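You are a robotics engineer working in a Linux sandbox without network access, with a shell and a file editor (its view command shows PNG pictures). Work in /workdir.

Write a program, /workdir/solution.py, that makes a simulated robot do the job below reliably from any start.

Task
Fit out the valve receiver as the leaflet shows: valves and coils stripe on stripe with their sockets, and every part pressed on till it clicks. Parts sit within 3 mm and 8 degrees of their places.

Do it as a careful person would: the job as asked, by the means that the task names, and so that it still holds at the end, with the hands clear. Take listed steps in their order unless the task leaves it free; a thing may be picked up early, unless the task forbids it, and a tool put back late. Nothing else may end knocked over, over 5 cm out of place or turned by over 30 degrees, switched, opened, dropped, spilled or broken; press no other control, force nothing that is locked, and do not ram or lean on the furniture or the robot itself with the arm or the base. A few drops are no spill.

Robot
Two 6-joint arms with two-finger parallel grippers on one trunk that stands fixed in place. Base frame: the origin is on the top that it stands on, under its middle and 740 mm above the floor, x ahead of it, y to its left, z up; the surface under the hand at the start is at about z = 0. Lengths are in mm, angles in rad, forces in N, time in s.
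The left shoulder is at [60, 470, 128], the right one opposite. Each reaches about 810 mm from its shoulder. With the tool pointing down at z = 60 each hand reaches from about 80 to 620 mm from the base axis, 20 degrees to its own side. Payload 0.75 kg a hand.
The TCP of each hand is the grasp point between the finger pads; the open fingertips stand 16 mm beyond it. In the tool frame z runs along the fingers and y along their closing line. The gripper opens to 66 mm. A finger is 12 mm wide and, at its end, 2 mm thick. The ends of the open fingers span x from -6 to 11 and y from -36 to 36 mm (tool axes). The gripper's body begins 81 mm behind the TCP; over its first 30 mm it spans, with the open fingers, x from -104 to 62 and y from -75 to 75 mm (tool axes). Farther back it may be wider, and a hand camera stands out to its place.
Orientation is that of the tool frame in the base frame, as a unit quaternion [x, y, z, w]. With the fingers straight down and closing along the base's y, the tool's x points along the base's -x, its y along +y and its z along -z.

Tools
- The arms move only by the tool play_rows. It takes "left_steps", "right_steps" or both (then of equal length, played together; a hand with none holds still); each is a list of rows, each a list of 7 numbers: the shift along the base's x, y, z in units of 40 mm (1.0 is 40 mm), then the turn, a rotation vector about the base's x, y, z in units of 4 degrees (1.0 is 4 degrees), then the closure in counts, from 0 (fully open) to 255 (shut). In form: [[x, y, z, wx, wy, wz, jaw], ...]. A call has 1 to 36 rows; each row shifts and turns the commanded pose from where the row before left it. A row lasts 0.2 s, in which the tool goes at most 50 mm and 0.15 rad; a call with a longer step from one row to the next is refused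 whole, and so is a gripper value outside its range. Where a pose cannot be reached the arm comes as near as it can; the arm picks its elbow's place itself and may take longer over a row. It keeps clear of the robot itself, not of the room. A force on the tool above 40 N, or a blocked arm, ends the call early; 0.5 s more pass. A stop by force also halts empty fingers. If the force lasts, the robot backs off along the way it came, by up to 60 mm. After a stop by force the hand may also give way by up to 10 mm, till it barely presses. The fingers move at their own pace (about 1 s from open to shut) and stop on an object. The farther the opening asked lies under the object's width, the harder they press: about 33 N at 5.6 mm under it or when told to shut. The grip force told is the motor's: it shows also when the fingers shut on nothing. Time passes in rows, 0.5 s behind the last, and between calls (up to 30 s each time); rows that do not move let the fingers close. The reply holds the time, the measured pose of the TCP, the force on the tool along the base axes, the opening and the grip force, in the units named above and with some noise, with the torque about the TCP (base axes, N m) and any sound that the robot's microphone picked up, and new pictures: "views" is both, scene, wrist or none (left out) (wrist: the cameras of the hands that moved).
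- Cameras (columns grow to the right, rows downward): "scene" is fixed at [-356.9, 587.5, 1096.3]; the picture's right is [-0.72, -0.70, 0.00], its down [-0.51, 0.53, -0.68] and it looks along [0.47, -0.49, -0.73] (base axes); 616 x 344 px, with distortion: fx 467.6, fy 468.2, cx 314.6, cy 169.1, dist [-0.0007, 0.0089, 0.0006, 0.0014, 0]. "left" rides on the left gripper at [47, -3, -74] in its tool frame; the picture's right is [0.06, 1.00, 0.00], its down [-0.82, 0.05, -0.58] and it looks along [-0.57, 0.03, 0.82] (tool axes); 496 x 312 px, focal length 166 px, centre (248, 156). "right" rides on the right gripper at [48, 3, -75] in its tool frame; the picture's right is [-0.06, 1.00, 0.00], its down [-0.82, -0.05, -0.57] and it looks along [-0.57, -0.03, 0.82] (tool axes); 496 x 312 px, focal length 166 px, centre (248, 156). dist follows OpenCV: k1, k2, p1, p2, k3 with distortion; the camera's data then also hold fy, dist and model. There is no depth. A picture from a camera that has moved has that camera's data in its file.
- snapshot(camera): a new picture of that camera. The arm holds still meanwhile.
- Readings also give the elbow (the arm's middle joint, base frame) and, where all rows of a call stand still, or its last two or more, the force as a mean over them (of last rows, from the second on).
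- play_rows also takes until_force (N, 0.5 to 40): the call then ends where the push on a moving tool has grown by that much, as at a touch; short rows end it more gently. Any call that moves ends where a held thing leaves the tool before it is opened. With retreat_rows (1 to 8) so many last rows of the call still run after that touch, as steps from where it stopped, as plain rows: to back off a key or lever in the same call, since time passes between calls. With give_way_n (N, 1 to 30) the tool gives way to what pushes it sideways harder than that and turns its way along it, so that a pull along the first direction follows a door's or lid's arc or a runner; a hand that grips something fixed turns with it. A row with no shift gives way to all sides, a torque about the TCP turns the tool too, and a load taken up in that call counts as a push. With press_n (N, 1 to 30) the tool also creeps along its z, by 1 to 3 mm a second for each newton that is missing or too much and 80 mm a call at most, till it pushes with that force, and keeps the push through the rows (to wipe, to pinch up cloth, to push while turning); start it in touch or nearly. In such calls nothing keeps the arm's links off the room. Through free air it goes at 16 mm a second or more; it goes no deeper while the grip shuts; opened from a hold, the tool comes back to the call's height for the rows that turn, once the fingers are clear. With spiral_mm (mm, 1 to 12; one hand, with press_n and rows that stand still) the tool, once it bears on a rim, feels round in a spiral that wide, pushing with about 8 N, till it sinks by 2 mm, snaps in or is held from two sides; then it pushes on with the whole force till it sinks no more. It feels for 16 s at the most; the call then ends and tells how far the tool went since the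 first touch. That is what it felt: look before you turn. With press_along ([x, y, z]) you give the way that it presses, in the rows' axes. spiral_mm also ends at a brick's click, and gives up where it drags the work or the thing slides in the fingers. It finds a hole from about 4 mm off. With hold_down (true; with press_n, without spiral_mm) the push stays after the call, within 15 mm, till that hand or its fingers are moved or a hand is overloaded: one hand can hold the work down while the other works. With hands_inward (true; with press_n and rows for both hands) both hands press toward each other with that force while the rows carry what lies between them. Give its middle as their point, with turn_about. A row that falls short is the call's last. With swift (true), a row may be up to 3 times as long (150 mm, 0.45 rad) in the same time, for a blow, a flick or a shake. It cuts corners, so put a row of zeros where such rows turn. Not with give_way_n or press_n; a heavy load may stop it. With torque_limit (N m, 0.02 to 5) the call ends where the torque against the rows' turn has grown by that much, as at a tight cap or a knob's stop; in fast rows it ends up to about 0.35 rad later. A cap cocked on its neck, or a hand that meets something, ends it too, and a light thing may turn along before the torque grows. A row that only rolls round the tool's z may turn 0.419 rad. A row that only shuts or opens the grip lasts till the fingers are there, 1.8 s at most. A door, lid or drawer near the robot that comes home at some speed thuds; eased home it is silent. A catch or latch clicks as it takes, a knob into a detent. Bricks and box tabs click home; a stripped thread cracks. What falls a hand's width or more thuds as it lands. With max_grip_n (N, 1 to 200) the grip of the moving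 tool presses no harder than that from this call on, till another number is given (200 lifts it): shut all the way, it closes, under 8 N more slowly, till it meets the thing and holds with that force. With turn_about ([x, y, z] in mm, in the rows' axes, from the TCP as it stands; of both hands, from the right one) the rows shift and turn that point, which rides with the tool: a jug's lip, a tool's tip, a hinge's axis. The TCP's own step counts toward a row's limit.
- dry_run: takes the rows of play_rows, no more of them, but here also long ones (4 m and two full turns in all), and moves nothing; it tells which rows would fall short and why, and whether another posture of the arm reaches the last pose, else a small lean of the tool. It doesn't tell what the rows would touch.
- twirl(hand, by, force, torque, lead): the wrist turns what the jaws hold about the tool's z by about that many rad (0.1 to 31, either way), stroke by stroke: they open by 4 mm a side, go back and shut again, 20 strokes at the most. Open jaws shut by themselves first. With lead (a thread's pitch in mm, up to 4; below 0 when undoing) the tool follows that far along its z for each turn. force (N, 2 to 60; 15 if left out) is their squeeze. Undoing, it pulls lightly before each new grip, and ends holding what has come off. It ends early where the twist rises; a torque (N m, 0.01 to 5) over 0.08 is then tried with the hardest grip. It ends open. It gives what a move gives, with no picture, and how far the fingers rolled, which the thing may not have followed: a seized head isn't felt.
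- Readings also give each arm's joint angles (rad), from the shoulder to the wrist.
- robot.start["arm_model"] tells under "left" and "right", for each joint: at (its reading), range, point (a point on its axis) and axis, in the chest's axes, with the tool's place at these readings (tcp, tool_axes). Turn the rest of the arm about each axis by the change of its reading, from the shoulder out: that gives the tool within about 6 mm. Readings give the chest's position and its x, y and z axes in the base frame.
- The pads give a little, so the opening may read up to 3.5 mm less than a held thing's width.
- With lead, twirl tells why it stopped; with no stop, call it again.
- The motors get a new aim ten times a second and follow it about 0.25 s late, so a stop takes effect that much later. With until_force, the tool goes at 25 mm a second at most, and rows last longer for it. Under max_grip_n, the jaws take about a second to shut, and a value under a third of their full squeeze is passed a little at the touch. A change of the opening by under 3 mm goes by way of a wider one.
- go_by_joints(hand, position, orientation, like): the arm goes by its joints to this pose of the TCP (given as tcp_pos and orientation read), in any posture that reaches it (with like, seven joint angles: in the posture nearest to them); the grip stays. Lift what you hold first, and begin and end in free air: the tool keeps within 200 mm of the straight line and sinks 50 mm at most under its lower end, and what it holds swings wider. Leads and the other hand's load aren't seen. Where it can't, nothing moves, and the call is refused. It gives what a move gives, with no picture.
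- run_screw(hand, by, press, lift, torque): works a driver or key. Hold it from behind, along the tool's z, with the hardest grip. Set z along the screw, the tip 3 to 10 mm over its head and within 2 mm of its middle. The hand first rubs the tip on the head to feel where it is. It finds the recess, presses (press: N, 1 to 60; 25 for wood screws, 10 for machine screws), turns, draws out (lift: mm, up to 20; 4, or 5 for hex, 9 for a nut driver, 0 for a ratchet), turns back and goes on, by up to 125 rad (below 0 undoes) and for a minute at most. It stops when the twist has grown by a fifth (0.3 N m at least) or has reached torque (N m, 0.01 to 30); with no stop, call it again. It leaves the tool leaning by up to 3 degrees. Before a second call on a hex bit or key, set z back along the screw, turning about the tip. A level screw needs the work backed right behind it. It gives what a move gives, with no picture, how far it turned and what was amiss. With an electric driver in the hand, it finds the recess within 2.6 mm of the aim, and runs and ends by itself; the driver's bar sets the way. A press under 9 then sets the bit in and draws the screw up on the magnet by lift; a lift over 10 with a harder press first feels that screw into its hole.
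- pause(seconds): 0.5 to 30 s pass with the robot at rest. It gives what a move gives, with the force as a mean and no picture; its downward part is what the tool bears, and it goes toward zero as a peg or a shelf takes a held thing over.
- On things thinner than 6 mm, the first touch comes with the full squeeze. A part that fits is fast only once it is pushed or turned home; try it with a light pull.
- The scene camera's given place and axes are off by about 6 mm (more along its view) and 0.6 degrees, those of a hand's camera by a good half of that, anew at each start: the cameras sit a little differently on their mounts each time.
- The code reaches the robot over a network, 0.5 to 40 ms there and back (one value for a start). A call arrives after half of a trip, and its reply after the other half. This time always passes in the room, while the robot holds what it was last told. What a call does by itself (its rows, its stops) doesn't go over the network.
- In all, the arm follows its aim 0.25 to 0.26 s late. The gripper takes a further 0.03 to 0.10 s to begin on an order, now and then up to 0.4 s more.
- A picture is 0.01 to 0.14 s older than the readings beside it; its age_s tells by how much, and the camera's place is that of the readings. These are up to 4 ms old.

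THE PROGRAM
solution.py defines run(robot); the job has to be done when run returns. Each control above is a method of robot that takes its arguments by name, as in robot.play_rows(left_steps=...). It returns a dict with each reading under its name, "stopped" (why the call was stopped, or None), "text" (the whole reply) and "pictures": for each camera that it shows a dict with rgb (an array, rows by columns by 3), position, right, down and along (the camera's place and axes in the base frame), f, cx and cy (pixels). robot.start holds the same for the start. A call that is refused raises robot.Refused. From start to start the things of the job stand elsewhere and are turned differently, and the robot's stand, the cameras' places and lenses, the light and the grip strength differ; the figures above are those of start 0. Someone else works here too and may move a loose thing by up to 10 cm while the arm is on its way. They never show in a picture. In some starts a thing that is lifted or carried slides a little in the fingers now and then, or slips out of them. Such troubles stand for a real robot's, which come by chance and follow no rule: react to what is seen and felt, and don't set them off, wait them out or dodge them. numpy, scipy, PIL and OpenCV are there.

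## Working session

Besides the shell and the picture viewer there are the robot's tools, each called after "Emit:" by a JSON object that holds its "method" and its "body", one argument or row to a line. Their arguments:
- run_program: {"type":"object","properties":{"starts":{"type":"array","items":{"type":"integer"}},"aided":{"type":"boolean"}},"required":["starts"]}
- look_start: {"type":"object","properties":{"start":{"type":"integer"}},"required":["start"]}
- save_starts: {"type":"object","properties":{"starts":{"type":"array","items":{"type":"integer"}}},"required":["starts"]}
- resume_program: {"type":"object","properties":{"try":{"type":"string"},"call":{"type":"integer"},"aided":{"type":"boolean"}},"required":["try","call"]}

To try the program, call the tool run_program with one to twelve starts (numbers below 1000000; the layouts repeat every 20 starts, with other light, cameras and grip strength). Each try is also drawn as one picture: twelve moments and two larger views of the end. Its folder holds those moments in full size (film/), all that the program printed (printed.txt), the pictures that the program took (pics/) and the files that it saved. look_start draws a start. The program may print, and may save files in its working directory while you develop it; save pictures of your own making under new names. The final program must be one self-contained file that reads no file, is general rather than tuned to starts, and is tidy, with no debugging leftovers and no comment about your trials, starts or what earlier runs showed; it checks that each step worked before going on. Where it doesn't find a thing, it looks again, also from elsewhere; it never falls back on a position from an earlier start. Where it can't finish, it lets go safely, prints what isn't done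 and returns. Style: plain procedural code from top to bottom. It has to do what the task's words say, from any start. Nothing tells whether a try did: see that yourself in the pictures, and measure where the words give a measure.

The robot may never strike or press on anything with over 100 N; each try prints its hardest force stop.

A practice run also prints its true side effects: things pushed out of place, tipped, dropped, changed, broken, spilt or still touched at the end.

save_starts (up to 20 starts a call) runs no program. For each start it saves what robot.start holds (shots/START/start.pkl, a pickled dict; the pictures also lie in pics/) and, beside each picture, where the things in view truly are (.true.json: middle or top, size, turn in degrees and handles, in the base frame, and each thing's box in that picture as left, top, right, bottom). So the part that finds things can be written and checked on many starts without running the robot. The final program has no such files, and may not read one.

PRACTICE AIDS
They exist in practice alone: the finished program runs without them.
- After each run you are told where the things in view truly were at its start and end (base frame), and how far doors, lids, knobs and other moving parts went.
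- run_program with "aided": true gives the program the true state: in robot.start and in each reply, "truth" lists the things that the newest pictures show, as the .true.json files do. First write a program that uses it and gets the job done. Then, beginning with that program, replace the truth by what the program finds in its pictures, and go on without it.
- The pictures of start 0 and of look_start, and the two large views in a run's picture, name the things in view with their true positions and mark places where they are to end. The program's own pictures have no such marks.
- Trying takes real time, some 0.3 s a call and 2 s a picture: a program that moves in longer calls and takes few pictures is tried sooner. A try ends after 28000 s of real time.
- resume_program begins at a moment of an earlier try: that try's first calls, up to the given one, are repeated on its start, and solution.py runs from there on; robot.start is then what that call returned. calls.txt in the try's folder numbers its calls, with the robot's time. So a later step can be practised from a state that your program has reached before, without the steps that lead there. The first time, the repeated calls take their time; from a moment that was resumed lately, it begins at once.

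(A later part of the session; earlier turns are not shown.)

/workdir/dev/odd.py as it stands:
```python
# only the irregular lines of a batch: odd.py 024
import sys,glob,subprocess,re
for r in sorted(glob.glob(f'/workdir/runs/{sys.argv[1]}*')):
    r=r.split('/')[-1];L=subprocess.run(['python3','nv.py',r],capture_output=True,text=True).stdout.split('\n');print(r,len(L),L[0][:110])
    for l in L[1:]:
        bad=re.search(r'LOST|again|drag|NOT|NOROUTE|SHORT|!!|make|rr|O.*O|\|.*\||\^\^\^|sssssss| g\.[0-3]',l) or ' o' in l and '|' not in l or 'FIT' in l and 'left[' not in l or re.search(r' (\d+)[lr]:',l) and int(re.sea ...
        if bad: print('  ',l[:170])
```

Emit:
{"method": "run_program", "body": {
  "starts": [100,270,278,106,107,108],
  "aided": true
}}

```text
start 100: the program ran to its end; ended at 1063 s after 578 calls; force stops 0; side effects: none; picture: runs/030_start100/film.png
truly, at the start (base frame, mm): small valve middle [541.0, 170.0, 21.0], turned -74.0 degrees; small valve middle [228.0, -11.0, 24.0], turned -87.0 degrees; tall valve middle [420.0, -369.0, 24.0], turned 71.0 degrees; black metal valve middle [176.0, -260.0, 42.0], turned 109.0 degrees; red coil middle [419.0, -251.0, 25.0], turned -31.0 degrees; green coil middle [514.0, -135.0, 24.0], turned 57.0 degrees; blue crystal middle [250.0, -278.0, 14.0], turned -48.0 degrees; yellow crystal middle [559.0, -398.0, 5.0], turned -17.0 degrees; screening can middle [292.0, 202.0, 56.0], turned 109.0 degrees; fluted knob middle [235.0, 78.0, 20.0], turned 1.0 degrees; screening can middle [162.0, 135.0, 20.0], turned 98.0 degrees; fluted knob middle [504.0, 44.0, 20.0], turned -80.0 degrees; receiver chassis middle [374.0, -64.0, 65.0], turned -90.0 degrees; blue work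 board middle [374.0, -64.0, 13.0], turned -90.0 degrees; green t-shirt middle [329.0, -518.0, 42.0], its own corners (two of the hem, then the upper outer ends) [[293.0, -397.0, 2.0], [195.0, -551.0, 11.0], [266.0, -576.0, 11.0], [343.0, -464.0, 1.0]], the middle of its top edge [277.0, -623.0, 8.0], 12% lying open; receiver leaflet middle [668.0, -28.0, 133.0], turned -90.0 degrees
truly, at the end (base frame, mm): tall valve middle [372.0, -50.0, 117.0], turned -90.0 degrees; black metal valve middle [366.0, -120.0, 103.0], turned -89.0 degrees; red coil middle [432.0, -12.0, 101.0], turned -89.0 degrees; green coil middle [374.0, 20.0, 101.0], turned -90.0 degrees; blue crystal middle [312.0, -24.0, 81.0], turned 88.0 degrees; yellow crystal middle [312.0, -80.0, 81.0], turned -90.0 degrees; screening can middle [432.0, 52.0, 106.0], turned -101.0 degrees; fluted knob middle [316.0, -164.0, 76.0], turned -27.0 degrees; screening can middle [432.0, -76.0, 106.0], turned -132.0 degrees; fluted knob middle [316.0, 48.0, 76.0], turned -111.0 degrees; orange t-shirt middle [278.0, 398.0, 51.0], its own corners (two of the hem, then the upper outer ends) [[279.0, 484.0, 1.0], [250.0, 446.0, 2.0], [187.0, 320.0, 1.0], [207.0, 464.0, 1.0]], the middle of its top edge [241.0, 344.0, 77.0], 11% lying open; green t-shirt middle [329.0, -517.0, 41.0], its own corners (two of the hem, then the upper outer ends) [[293.0, -397.0, 2.0], [195.0, -550.0, 11.0], [266.0, -575.0, 11.0], [343.0, -464.0, 1.0]], the middle of its top edge [277.0, -623.0, 8.0], 12% lying open; grey caddy middle [319.0, 688.0, 21.0], turned -90.0 degrees; folded blue t-shirt middle [582.0, 387.0, 29.0], turned -89.0 degrees; folded blue t-shirt middle [588.0, 394.0, 10.0], turned -91.0 degrees; receiver chassis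 middle [374.0, -64.0, 65.0], turned -90.0 degrees
Every part is pressed home.
real 1141 cpu 182 calls 578 views 127 seated 12

start 270: the program ran to its end; ended at 996 s after 572 calls; force stops 0; side effects: none; picture: runs/030_start270/film.png
truly, at the start (base frame, mm): small valve middle [501.0, 128.0, 24.0], turned 100.0 degrees; small valve middle [220.0, 201.0, 23.0], turned 66.0 degrees; tall valve middle [485.0, -351.0, 30.0], turned -18.0 degrees; black metal valve middle [544.0, -333.0, 42.0], turned 88.0 degrees; red coil middle [222.0, -13.0, 24.0], turned 82.0 degrees; green coil middle [313.0, -382.0, 16.0], turned -131.0 degrees; blue crystal middle [404.0, -355.0, 14.0], turned 127.0 degrees; yellow crystal middle [231.0, 28.0, 14.0], turned 95.0 degrees; screening can middle [519.0, 3.0, 56.0], turned 155.0 degrees; fluted knob middle [351.0, 252.0, 11.0], turned -159.0 degrees; screening can middle [437.0, 155.0, 56.0], turned -172.0 degrees; fluted knob middle [222.0, -78.0, 20.0], turned -68.0 degrees; receiver chassis middle [374.0, -64.0, 65.0], turned -90.0 degrees; blue work board middle [374.0, -64.0, 13.0], turned -90.0 degrees; green t-shirt middle [328.0, -518.0, 42.0], its own corners (two of the hem, then the upper outer ends) [[292.0, -397.0, 2.0], [195.0, -551.0, 11.0], [265.0, -576.0, 11.0], [342.0, -465.0, 1.0]], the middle of its top edge [277.0, -623.0, 8.0], 12% lying open; receiver leaflet middle [659.0, -64.0, 133.0], turned -90.0 degrees
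truly, at the end (base frame, mm): tall valve middle [372.0, -50.0, 117.0], turned -90.0 degrees; black metal valve middle [366.0, -120.0, 103.0], turned -90.0 degrees; red coil middle [432.0, -12.0, 101.0], turned -89.0 degrees; green coil middle [374.0, 20.0, 101.0], turned -89.0 degrees; blue crystal middle [312.0, -24.0, 81.0], turned 89.0 degrees; yellow crystal middle [312.0, -80.0, 81.0], turned 88.0 degrees; screening can middle [432.0, -76.0, 106.0], turned 169.0 degrees; fluted knob middle [316.0, -164.0, 76.0], turned 67.0 degrees; screening can middle [432.0, 52.0, 106.0], turned -156.0 degrees; fluted knob middle [316.0, 48.0, 76.0], turned -68.0 degrees; orange t-shirt middle [278.0, 398.0, 51.0], its own corners (two of the hem, then the upper outer ends) [[279.0, 484.0, 1.0], [250.0, 446.0, 2.0], [187.0, 320.0, 1.0], [208.0, 464.0, 1.0]], the middle of its top edge [241.0, 344.0, 77.0], 11% lying open; green t-shirt middle [329.0, -518.0, 42.0], its own corners (two of the hem, then the upper outer ends) [[293.0, -397.0, 2.0], [195.0, -550.0, 11.0], [265.0, -576.0, 11.0], [342.0, -465.0, 1.0]], the middle of its top edge [277.0, -623.0, 8.0], 12% lying open; grey caddy middle [319.0, 688.0, 21.0], turned -90.0 degrees; folded blue t-shirt middle [583.0, 387.0, 29.0], turned -89.0 degrees; folded blue t-shirt middle [588.0, 393.0, 10.0], turned -91.0 degrees; receiver chassis middle [374.0, -64.0, 65.0], turned -90.0 degrees
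Every part is pressed home.
real 1048 cpu 151 calls 572 views 123 seated 12

start 278: the program ran to its end; ended at 921 s after 526 calls; force stops 0; side effects: none; picture: runs/030_start278/film.png
truly, at the start (base frame, mm): small valve middle [231.0, -46.0, 24.0], turned -132.0 degrees; small valve middle [290.0, 247.0, 41.0], turned -40.0 degrees; tall valve middle [518.0, -258.0, 29.0], turned -150.0 degrees; black metal valve middle [315.0, -291.0, 24.0], turned 83.0 degrees; red coil middle [248.0, 43.0, 25.0], turned -178.0 degrees; green coil middle [517.0, -442.0, 16.0], turned -54.0 degrees; blue crystal middle [515.0, -13.0, 14.0], turned -49.0 degrees; yellow crystal middle [222.0, -292.0, 14.0], turned 35.0 degrees; screening can middle [401.0, 151.0, 56.0], turned 170.0 degrees; fluted knob middle [197.0, 103.0, 11.0], turned -108.0 degrees; screening can middle [500.0, 158.0, 56.0], turned -89.0 degrees; fluted knob middle [216.0, -103.0, 20.0], turned -152.0 degrees; receiver chassis middle [374.0, -64.0, 65.0], turned -90.0 degrees; blue work board middle [374.0, -64.0, 13.0], turned -90.0 degrees; orange t-shirt middle [278.0, 398.0, 51.0], its own corners (two of the hem, then the upper outer ends) [[279.0, 484.0, 1.0], [250.0, 446.0, 2.0], [187.0, 320.0, 1.0], [208.0, 464.0, 1.0]], the middle of its top edge [241.0, 344.0, 77.0], 11% lying open; receiver leaflet middle [659.0, -64.0, 133.0], turned -90.0 degrees
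truly, at the end (base frame, mm): tall valve middle [372.0, -50.0, 117.0], turned -91.0 degrees; black metal valve middle [366.0, -120.0, 103.0], turned -90.0 degrees; red coil middle [432.0, -12.0, 101.0], turned -90.0 degrees; green coil middle [374.0, 20.0, 101.0], turned -88.0 degrees; blue crystal middle [312.0, -24.0, 81.0], turned 91.0 degrees; yellow crystal middle [312.0, -80.0, 81.0], turned 90.0 degrees; screening can middle [432.0, 52.0, 106.0], turned -172.0 degrees; fluted knob middle [316.0, -164.0, 76.0], turned -119.0 degrees; screening can middle [432.0, -76.0, 106.0], turned -87.0 degrees; fluted knob middle [316.0, 48.0, 76.0], turned -152.0 degrees; orange t-shirt middle [278.0, 398.0, 51.0], its own corners (two of the hem, then the upper outer ends) [[279.0, 484.0, 1.0], [250.0, 446.0, 2.0], [187.0, 320.0, 1.0], [208.0, 464.0, 1.0]], the middle of its top edge [241.0, 344.0, 77.0], 11% lying open; green t-shirt middle [331.0, -518.0, 38.0], its own corners (two of the hem, then the upper outer ends) [[292.0, -397.0, 2.0], [195.0, -551.0, 11.0], [265.0, -576.0, 11.0], [342.0, -465.0, 1.0]], the middle of its top edge [277.0, -622.0, 7.0], 13% lying open; grey caddy middle [319.0, 688.0, 21.0], turned -90.0 degrees; folded blue t-shirt middle [583.0, 387.0, 29.0], turned -89.0 degrees; receiver chassis middle [374.0, -64.0, 65.0], turned -90.0 degrees; folded blue t-shirt middle [588.0, 393.0, 10.0], turned -91.0 degrees
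Every part is pressed home.
real 990 cpu 145 calls 526 views 110 seated 12

start 106: the program ran to its end; ended at 884 s after 505 calls; force stops 0; side effects: none; picture: runs/030_start106/film.png
truly, at the start (base frame, mm): small valve middle [207.0, 5.0, 21.0], turned -55.0 degrees; small valve middle [228.0, 154.0, 24.0], turned -92.0 degrees; tall valve middle [174.0, -310.0, 21.0], turned -62.0 degrees; black metal valve middle [477.0, -373.0, 42.0], turned 13.0 degrees; red coil middle [98.0, -216.0, 16.0], turned 171.0 degrees; green coil middle [331.0, -288.0, 25.0], turned -17.0 degrees; blue crystal middle [530.0, -295.0, 14.0], turned -66.0 degrees; yellow crystal middle [154.0, -257.0, 5.0], turned -7.0 degrees; screening can middle [430.0, 190.0, 56.0], turned -108.0 degrees; fluted knob middle [134.0, 153.0, 11.0], turned 137.0 degrees; screening can middle [522.0, 108.0, 56.0], turned -99.0 degrees; fluted knob middle [222.0, -93.0, 20.0], turned 89.0 degrees; orange t-shirt middle [278.0, 398.0, 51.0], its own corners (two of the hem, then the upper outer ends) [[279.0, 484.0, 1.0], [250.0, 446.0, 2.0], [187.0, 320.0, 1.0], [208.0, 464.0, 1.0]], the middle of its top edge [241.0, 344.0, 77.0], 11% lying open; green t-shirt middle [328.0, -518.0, 42.0], its own corners (two of the hem, then the upper outer ends) [[292.0, -397.0, 2.0], [195.0, -551.0, 11.0], [265.0, -576.0, 11.0], [342.0, -465.0, 1.0]], the middle of its top edge [277.0, -623.0, 8.0], 12% lying open; folded blue t-shirt middle [583.0, 387.0, 29.0], turned -89.0 degrees; folded blue t-shirt middle [588.0, 393.0, 10.0], turned -91.0 degrees
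truly, at the end (base frame, mm): tall valve middle [372.0, -50.0, 117.0], turned -91.0 degrees; black metal valve middle [366.0, -120.0, 103.0], turned -89.0 degrees; red coil middle [432.0, -12.0, 101.0], turned -89.0 degrees; green coil middle [374.0, 20.0, 101.0], turned -89.0 degrees; blue crystal middle [312.0, -24.0, 81.0], turned 90.0 degrees; yellow crystal middle [312.0, -80.0, 81.0], turned 91.0 degrees; screening can middle [432.0, -76.0, 106.0], turned 13.0 degrees; fluted knob middle [316.0, -164.0, 76.0], turned 46.0 degrees; screening can middle [432.0, 52.0, 106.0], turned -57.0 degrees; fluted knob middle [316.0, 48.0, 76.0], turned 91.0 degrees; orange t-shirt middle [278.0, 398.0, 51.0], its own corners (two of the hem, then the upper outer ends) [[279.0, 484.0, 1.0], [250.0, 446.0, 2.0], [187.0, 320.0, 1.0], [208.0, 464.0, 1.0]], the middle of its top edge [241.0, 344.0, 77.0], 11% lying open; green t-shirt middle [328.0, -518.0, 42.0], its own corners (two of the hem, then the upper outer ends) [[292.0, -397.0, 2.0], [195.0, -551.0, 11.0], [265.0, -576.0, 11.0], [342.0, -465.0, 1.0]], the middle of its top edge [277.0, -623.0, 8.0], 12% lying open; grey caddy middle [319.0, 688.0, 21.0], turned -90.0 degrees; folded blue t-shirt middle [583.0, 387.0, 29.0], turned -89.0 degrees; folded blue t-shirt middle [588.0, 393.0, 10.0], turned -91.0 degrees; receiver chassis middle [374.0, -64.0, 65.0], turned -90.0 degrees
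Every part is pressed home.
real 859 cpu 141 calls 505 views 109 seated 12

start 107: the program ran to its end; ended at 1021 s after 563 calls; force stops 0; side effects: none; picture: runs/030_start107/film.png
truly, at the start (base frame, mm): small valve middle [183.0, -43.0, 41.0], turned -48.0 degrees; small valve middle [222.0, 184.0, 24.0], turned 140.0 degrees; tall valve middle [239.0, -168.0, 30.0], turned 64.0 degrees; black metal valve middle [489.0, -271.0, 25.0], turned -77.0 degrees; red coil middle [524.0, 9.0, 24.0], turned 118.0 degrees; green coil middle [184.0, -272.0, 40.0], turned -45.0 degrees; blue crystal middle [353.0, -397.0, 8.0], turned -3.0 degrees; yellow crystal middle [490.0, -335.0, 14.0], turned 131.0 degrees; screening can middle [497.0, 158.0, 56.0], turned 178.0 degrees; fluted knob middle [171.0, 77.0, 11.0], turned 130.0 degrees; screening can middle [520.0, 74.0, 56.0], turned 120.0 degrees; fluted knob middle [291.0, 175.0, 20.0], turned 26.0 degrees; green t-shirt middle [329.0, -518.0, 42.0], its own corners (two of the hem, then the upper outer ends) [[293.0, -397.0, 2.0], [195.0, -551.0, 11.0], [266.0, -576.0, 11.0], [343.0, -465.0, 1.0]], the middle of its top edge [277.0, -623.0, 8.0], 12% lying open; orange t-shirt middle [278.0, 398.0, 51.0], its own corners (two of the hem, then the upper outer ends) [[279.0, 484.0, 1.0], [250.0, 446.0, 2.0], [187.0, 320.0, 1.0], [207.0, 464.0, 1.0]], the middle of its top edge [241.0, 344.0, 77.0], 11% lying open; folded blue t-shirt middle [582.0, 387.0, 29.0], turned -89.0 degrees; folded blue t-shirt middle [588.0, 394.0, 10.0], turned -91.0 degrees
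truly, at the end (base frame, mm): tall valve middle [372.0, -50.0, 117.0], turned -89.0 degrees; black metal valve middle [366.0, -120.0, 103.0], turned -89.0 degrees; red coil middle [432.0, -12.0, 101.0], turned -89.0 degrees; green coil middle [374.0, 20.0, 101.0], turned -89.0 degrees; blue crystal middle [312.0, -24.0, 81.0], turned 94.0 degrees; yellow crystal middle [312.0, -80.0, 81.0], turned 89.0 degrees; screening can middle [432.0, 52.0, 106.0], turned 160.0 degrees; fluted knob middle [316.0, 48.0, 76.0], turned 114.0 degrees; screening can middle [432.0, -76.0, 106.0], turned -175.0 degrees; fluted knob middle [316.0, -164.0, 76.0], turned -18.0 degrees; orange t-shirt middle [278.0, 398.0, 51.0], its own corners (two of the hem, then the upper outer ends) [[279.0, 484.0, 1.0], [250.0, 446.0, 2.0], [187.0, 320.0, 1.0], [207.0, 464.0, 1.0]], the middle of its top edge [241.0, 344.0, 77.0], 11% lying open; green t-shirt middle [329.0, -518.0, 42.0], its own corners (two of the hem, then the upper outer ends) [[293.0, -397.0, 2.0], [195.0, -551.0, 11.0], [266.0, -576.0, 11.0], [343.0, -464.0, 1.0]], the middle of its top edge [277.0, -623.0, 8.0], 12% lying open; folded blue t-shirt middle [582.0, 387.0, 29.0], turned -89.0 degrees; folded blue t-shirt middle [588.0, 394.0, 10.0], turned -91.0 degrees; receiver chassis middle [374.0, -64.0, 65.0], turned -90.0 degrees
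Every part is pressed home.
real 1054 cpu 187 calls 563 views 127 seated 12

start 108: the program ran to its end; ended at 1008 s after 571 calls; force stops 0; side effects: none; picture: runs/030_start108/film.png
truly, at the start (base frame, mm): small valve middle [214.0, 49.0, 22.0], turned 92.0 degrees; small valve middle [240.0, -139.0, 24.0], turned -59.0 degrees; tall valve middle [506.0, -148.0, 30.0], turned -87.0 degrees; black metal valve middle [299.0, -316.0, 24.0], turned -178.0 degrees; red coil middle [195.0, -21.0, 40.0], turned 114.0 degrees; green coil middle [418.0, -357.0, 23.0], turned 165.0 degrees; blue crystal middle [535.0, -379.0, 5.0], turned 67.0 degrees; yellow crystal middle [244.0, -314.0, 14.0], turned -55.0 degrees; screening can middle [278.0, 125.0, 56.0], turned -125.0 degrees; fluted knob middle [133.0, 37.0, 11.0], turned -34.0 degrees; screening can middle [472.0, 122.0, 56.0], turned -90.0 degrees; fluted knob middle [205.0, 245.0, 11.0], turned -62.0 degrees; orange t-shirt middle [278.0, 398.0, 51.0], its own corners (two of the hem, then the upper outer ends) [[279.0, 484.0, 1.0], [250.0, 446.0, 2.0], [187.0, 320.0, 1.0], [208.0, 464.0, 1.0]], the middle of its top edge [241.0, 344.0, 77.0], 11% lying open; green t-shirt middle [328.0, -518.0, 42.0], its own corners (two of the hem, then the upper outer ends) [[292.0, -397.0, 2.0], [195.0, -551.0, 11.0], [265.0, -576.0, 11.0], [342.0, -465.0, 1.0]], the middle of its top edge [277.0, -623.0, 8.0], 12% lying open; folded blue t-shirt middle [583.0, 387.0, 29.0], turned -89.0 degrees; folded blue t-shirt middle [588.0, 393.0, 10.0], turned -91.0 degrees
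truly, at the end (base frame, mm): tall valve middle [372.0, -50.0, 117.0], turned -87.0 degrees; black metal valve middle [366.0, -120.0, 103.0], turned -90.0 degrees; red coil middle [432.0, -12.0, 101.0], turned -90.0 degrees; green coil middle [374.0, 20.0, 101.0], turned -89.0 degrees; blue crystal middle [312.0, -24.0, 81.0], turned 91.0 degrees; yellow crystal middle [312.0, -80.0, 81.0], turned 88.0 degrees; screening can middle [432.0, -76.0, 106.0], turned -156.0 degrees; fluted knob middle [315.0, 48.0, 76.0], turned 107.0 degrees; screening can middle [431.0, 52.0, 106.0], turned -68.0 degrees; fluted knob middle [316.0, -164.0, 76.0], turned 176.0 degrees; orange t-shirt middle [278.0, 398.0, 51.0], its own corners (two of the hem, then the upper outer ends) [[279.0, 484.0, 1.0], [250.0, 446.0, 2.0], [187.0, 320.0, 1.0], [208.0, 464.0, 1.0]], the middle of its top edge [241.0, 344.0, 77.0], 11% lying open; green t-shirt middle [328.0, -518.0, 42.0], its own corners (two of the hem, then the upper outer ends) [[292.0, -397.0, 2.0], [195.0, -551.0, 11.0], [265.0, -576.0, 11.0], [342.0, -465.0, 1.0]], the middle of its top edge [277.0, -623.0, 8.0], 12% lying open; grey caddy middle [319.0, 688.0, 21.0], turned -90.0 degrees; folded blue t-shirt middle [583.0, 387.0, 29.0], turned -89.0 degrees; folded blue t-shirt middle [588.0, 393.0, 10.0], turned -91.0 degrees; receiver chassis middle [374.0, -64.0, 65.0], turned -90.0 degrees
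Every part is pressed home.
real 963 cpu 148 calls 571 views 126 seated 12
```

```bash
cd /workdir; ls; ls bak; cp -r src bak/src_030; wc -l src/*.py
```

```text
bak
dev
pics
runs
shots
solution.py
src
src_v1
start0
v
src_025
   227 src/10_geometry.py
   137 src/20_things.py
   221 src/30_arms.py
   244 src/40_cameras.py
   103 src/43_colours.py
   213 src/45_fitting.py
   160 src/50_travel.py
    73 src/55_survey.py
   195 src/57_finding.py
   124 src/58_room.py
   181 src/60_planning.py
   382 src/70_handling.py
   160 src/90_run.py
  2420 total
```

```bash
cd /workdir/dev; python3 odd.py 030 | head -120
```

```text
030_start100 30  P50(1.00 0.91 0.89 0.77 0.76 0.74 0.66 0.65 0.92 0.91 0.75 0.64) P55(0.80) #early10
   210 screeni 5l: NOROUTE5,13,13 NOROUTE3,13,13 . . o66ssl shut-3^ g |222 FIT5 NOROUTE5,13,13 NOROUTE3,13,13 g ssslllllllllll!pO . left[-1.5 0.2 -1.1] #4
   298 green c 29r: .50 . o65sll shut+2^^ g.17 |310 ring12 g NOTFREE g |313 ring18 g.25 NOTFREE g.09 |316 ring20 g.12 NOTFREE g.14 |319 lay26 g sll down
   412 tall va 5r: .48 .50 o66ssll shut-0^ g.34 |424 FIT3 g sllll!pO .52 left[-0.9 -0.0 0.1] #7
   492 blue cr 14r: . . o40sll shut+0^ g |504 FIT6 g.34 sllr!rO .00 left[0.0 0.0 0.0] #10
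030_start106 25  P51(0.93 0.88 0.87 0.84 0.83 0.79 0.73 0.69 0.82 0.73 0.73 0.60) P56(0.67) #0
   105 small v 24r: . .54 o40sl shut-2^ g |115 ring12 NOROUTE5,0,12 g slllll down
   185 screeni 6l: . . o66ssl shut-1^ g |196 FIT7 g  g |199 flat11 g slll down
030_start107 36  P49(0.90 0.84 0.79 0.76 0.71 0.71 0.63 0.59 0.84 0.82 0.72 0.70) P54(0.77) #early10
   458 yellow  31r: . . o62sll shut+0^ g.25 |469 FIT5 g ssll!pO .00 left[0.0 0.0 0.0] #9
030_start108 30  P49(0.88 0.87 0.84 0.83 0.82 0.78 0.76 0.72 0.89 0.85 0.97 0.67) #0
   474 LOST fluted knob [126.4 27.0 10.5] P487(0.93)
   487 fluted  1l: . . o62ssl shut-1^
   500 LOST fluted knob [147.8 78.2 10.5] P514(0.91)
030_start270 29  P49(0.92 0.91 0.88 0.81 0.80 0.78 0.74 0.73 0.99 0.71 0.70 0.60) P54(0.71) #early10
   151 small v 13r: . . o46ssl shut-2^^ g |163 FIT10 g g |166 ring11 g sllll down
   474 blue cr 6r: . . o52ssll shut-0^ g |486 FIT3 g sllllrrr g ssslll!rO .00 left[0.0 0.0 0.0] #10
030_start278 22  P51(0.90 0.87 0.87 0.85 0.84 0.82 0.80 0.75 0.76 0.74 0.78 0.62) P57(0.81) #early10
   57 blue cr 41r: . . o38sll shut-0^^ g.41 |69 lay16 g.39 sll down #0
   288 green c 1l: SHORT .39 .49 o65sll shut-1^ g |301 FIT1 g.42 sslllll!pO . left[1.0 0.0 -1.6] #6
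```

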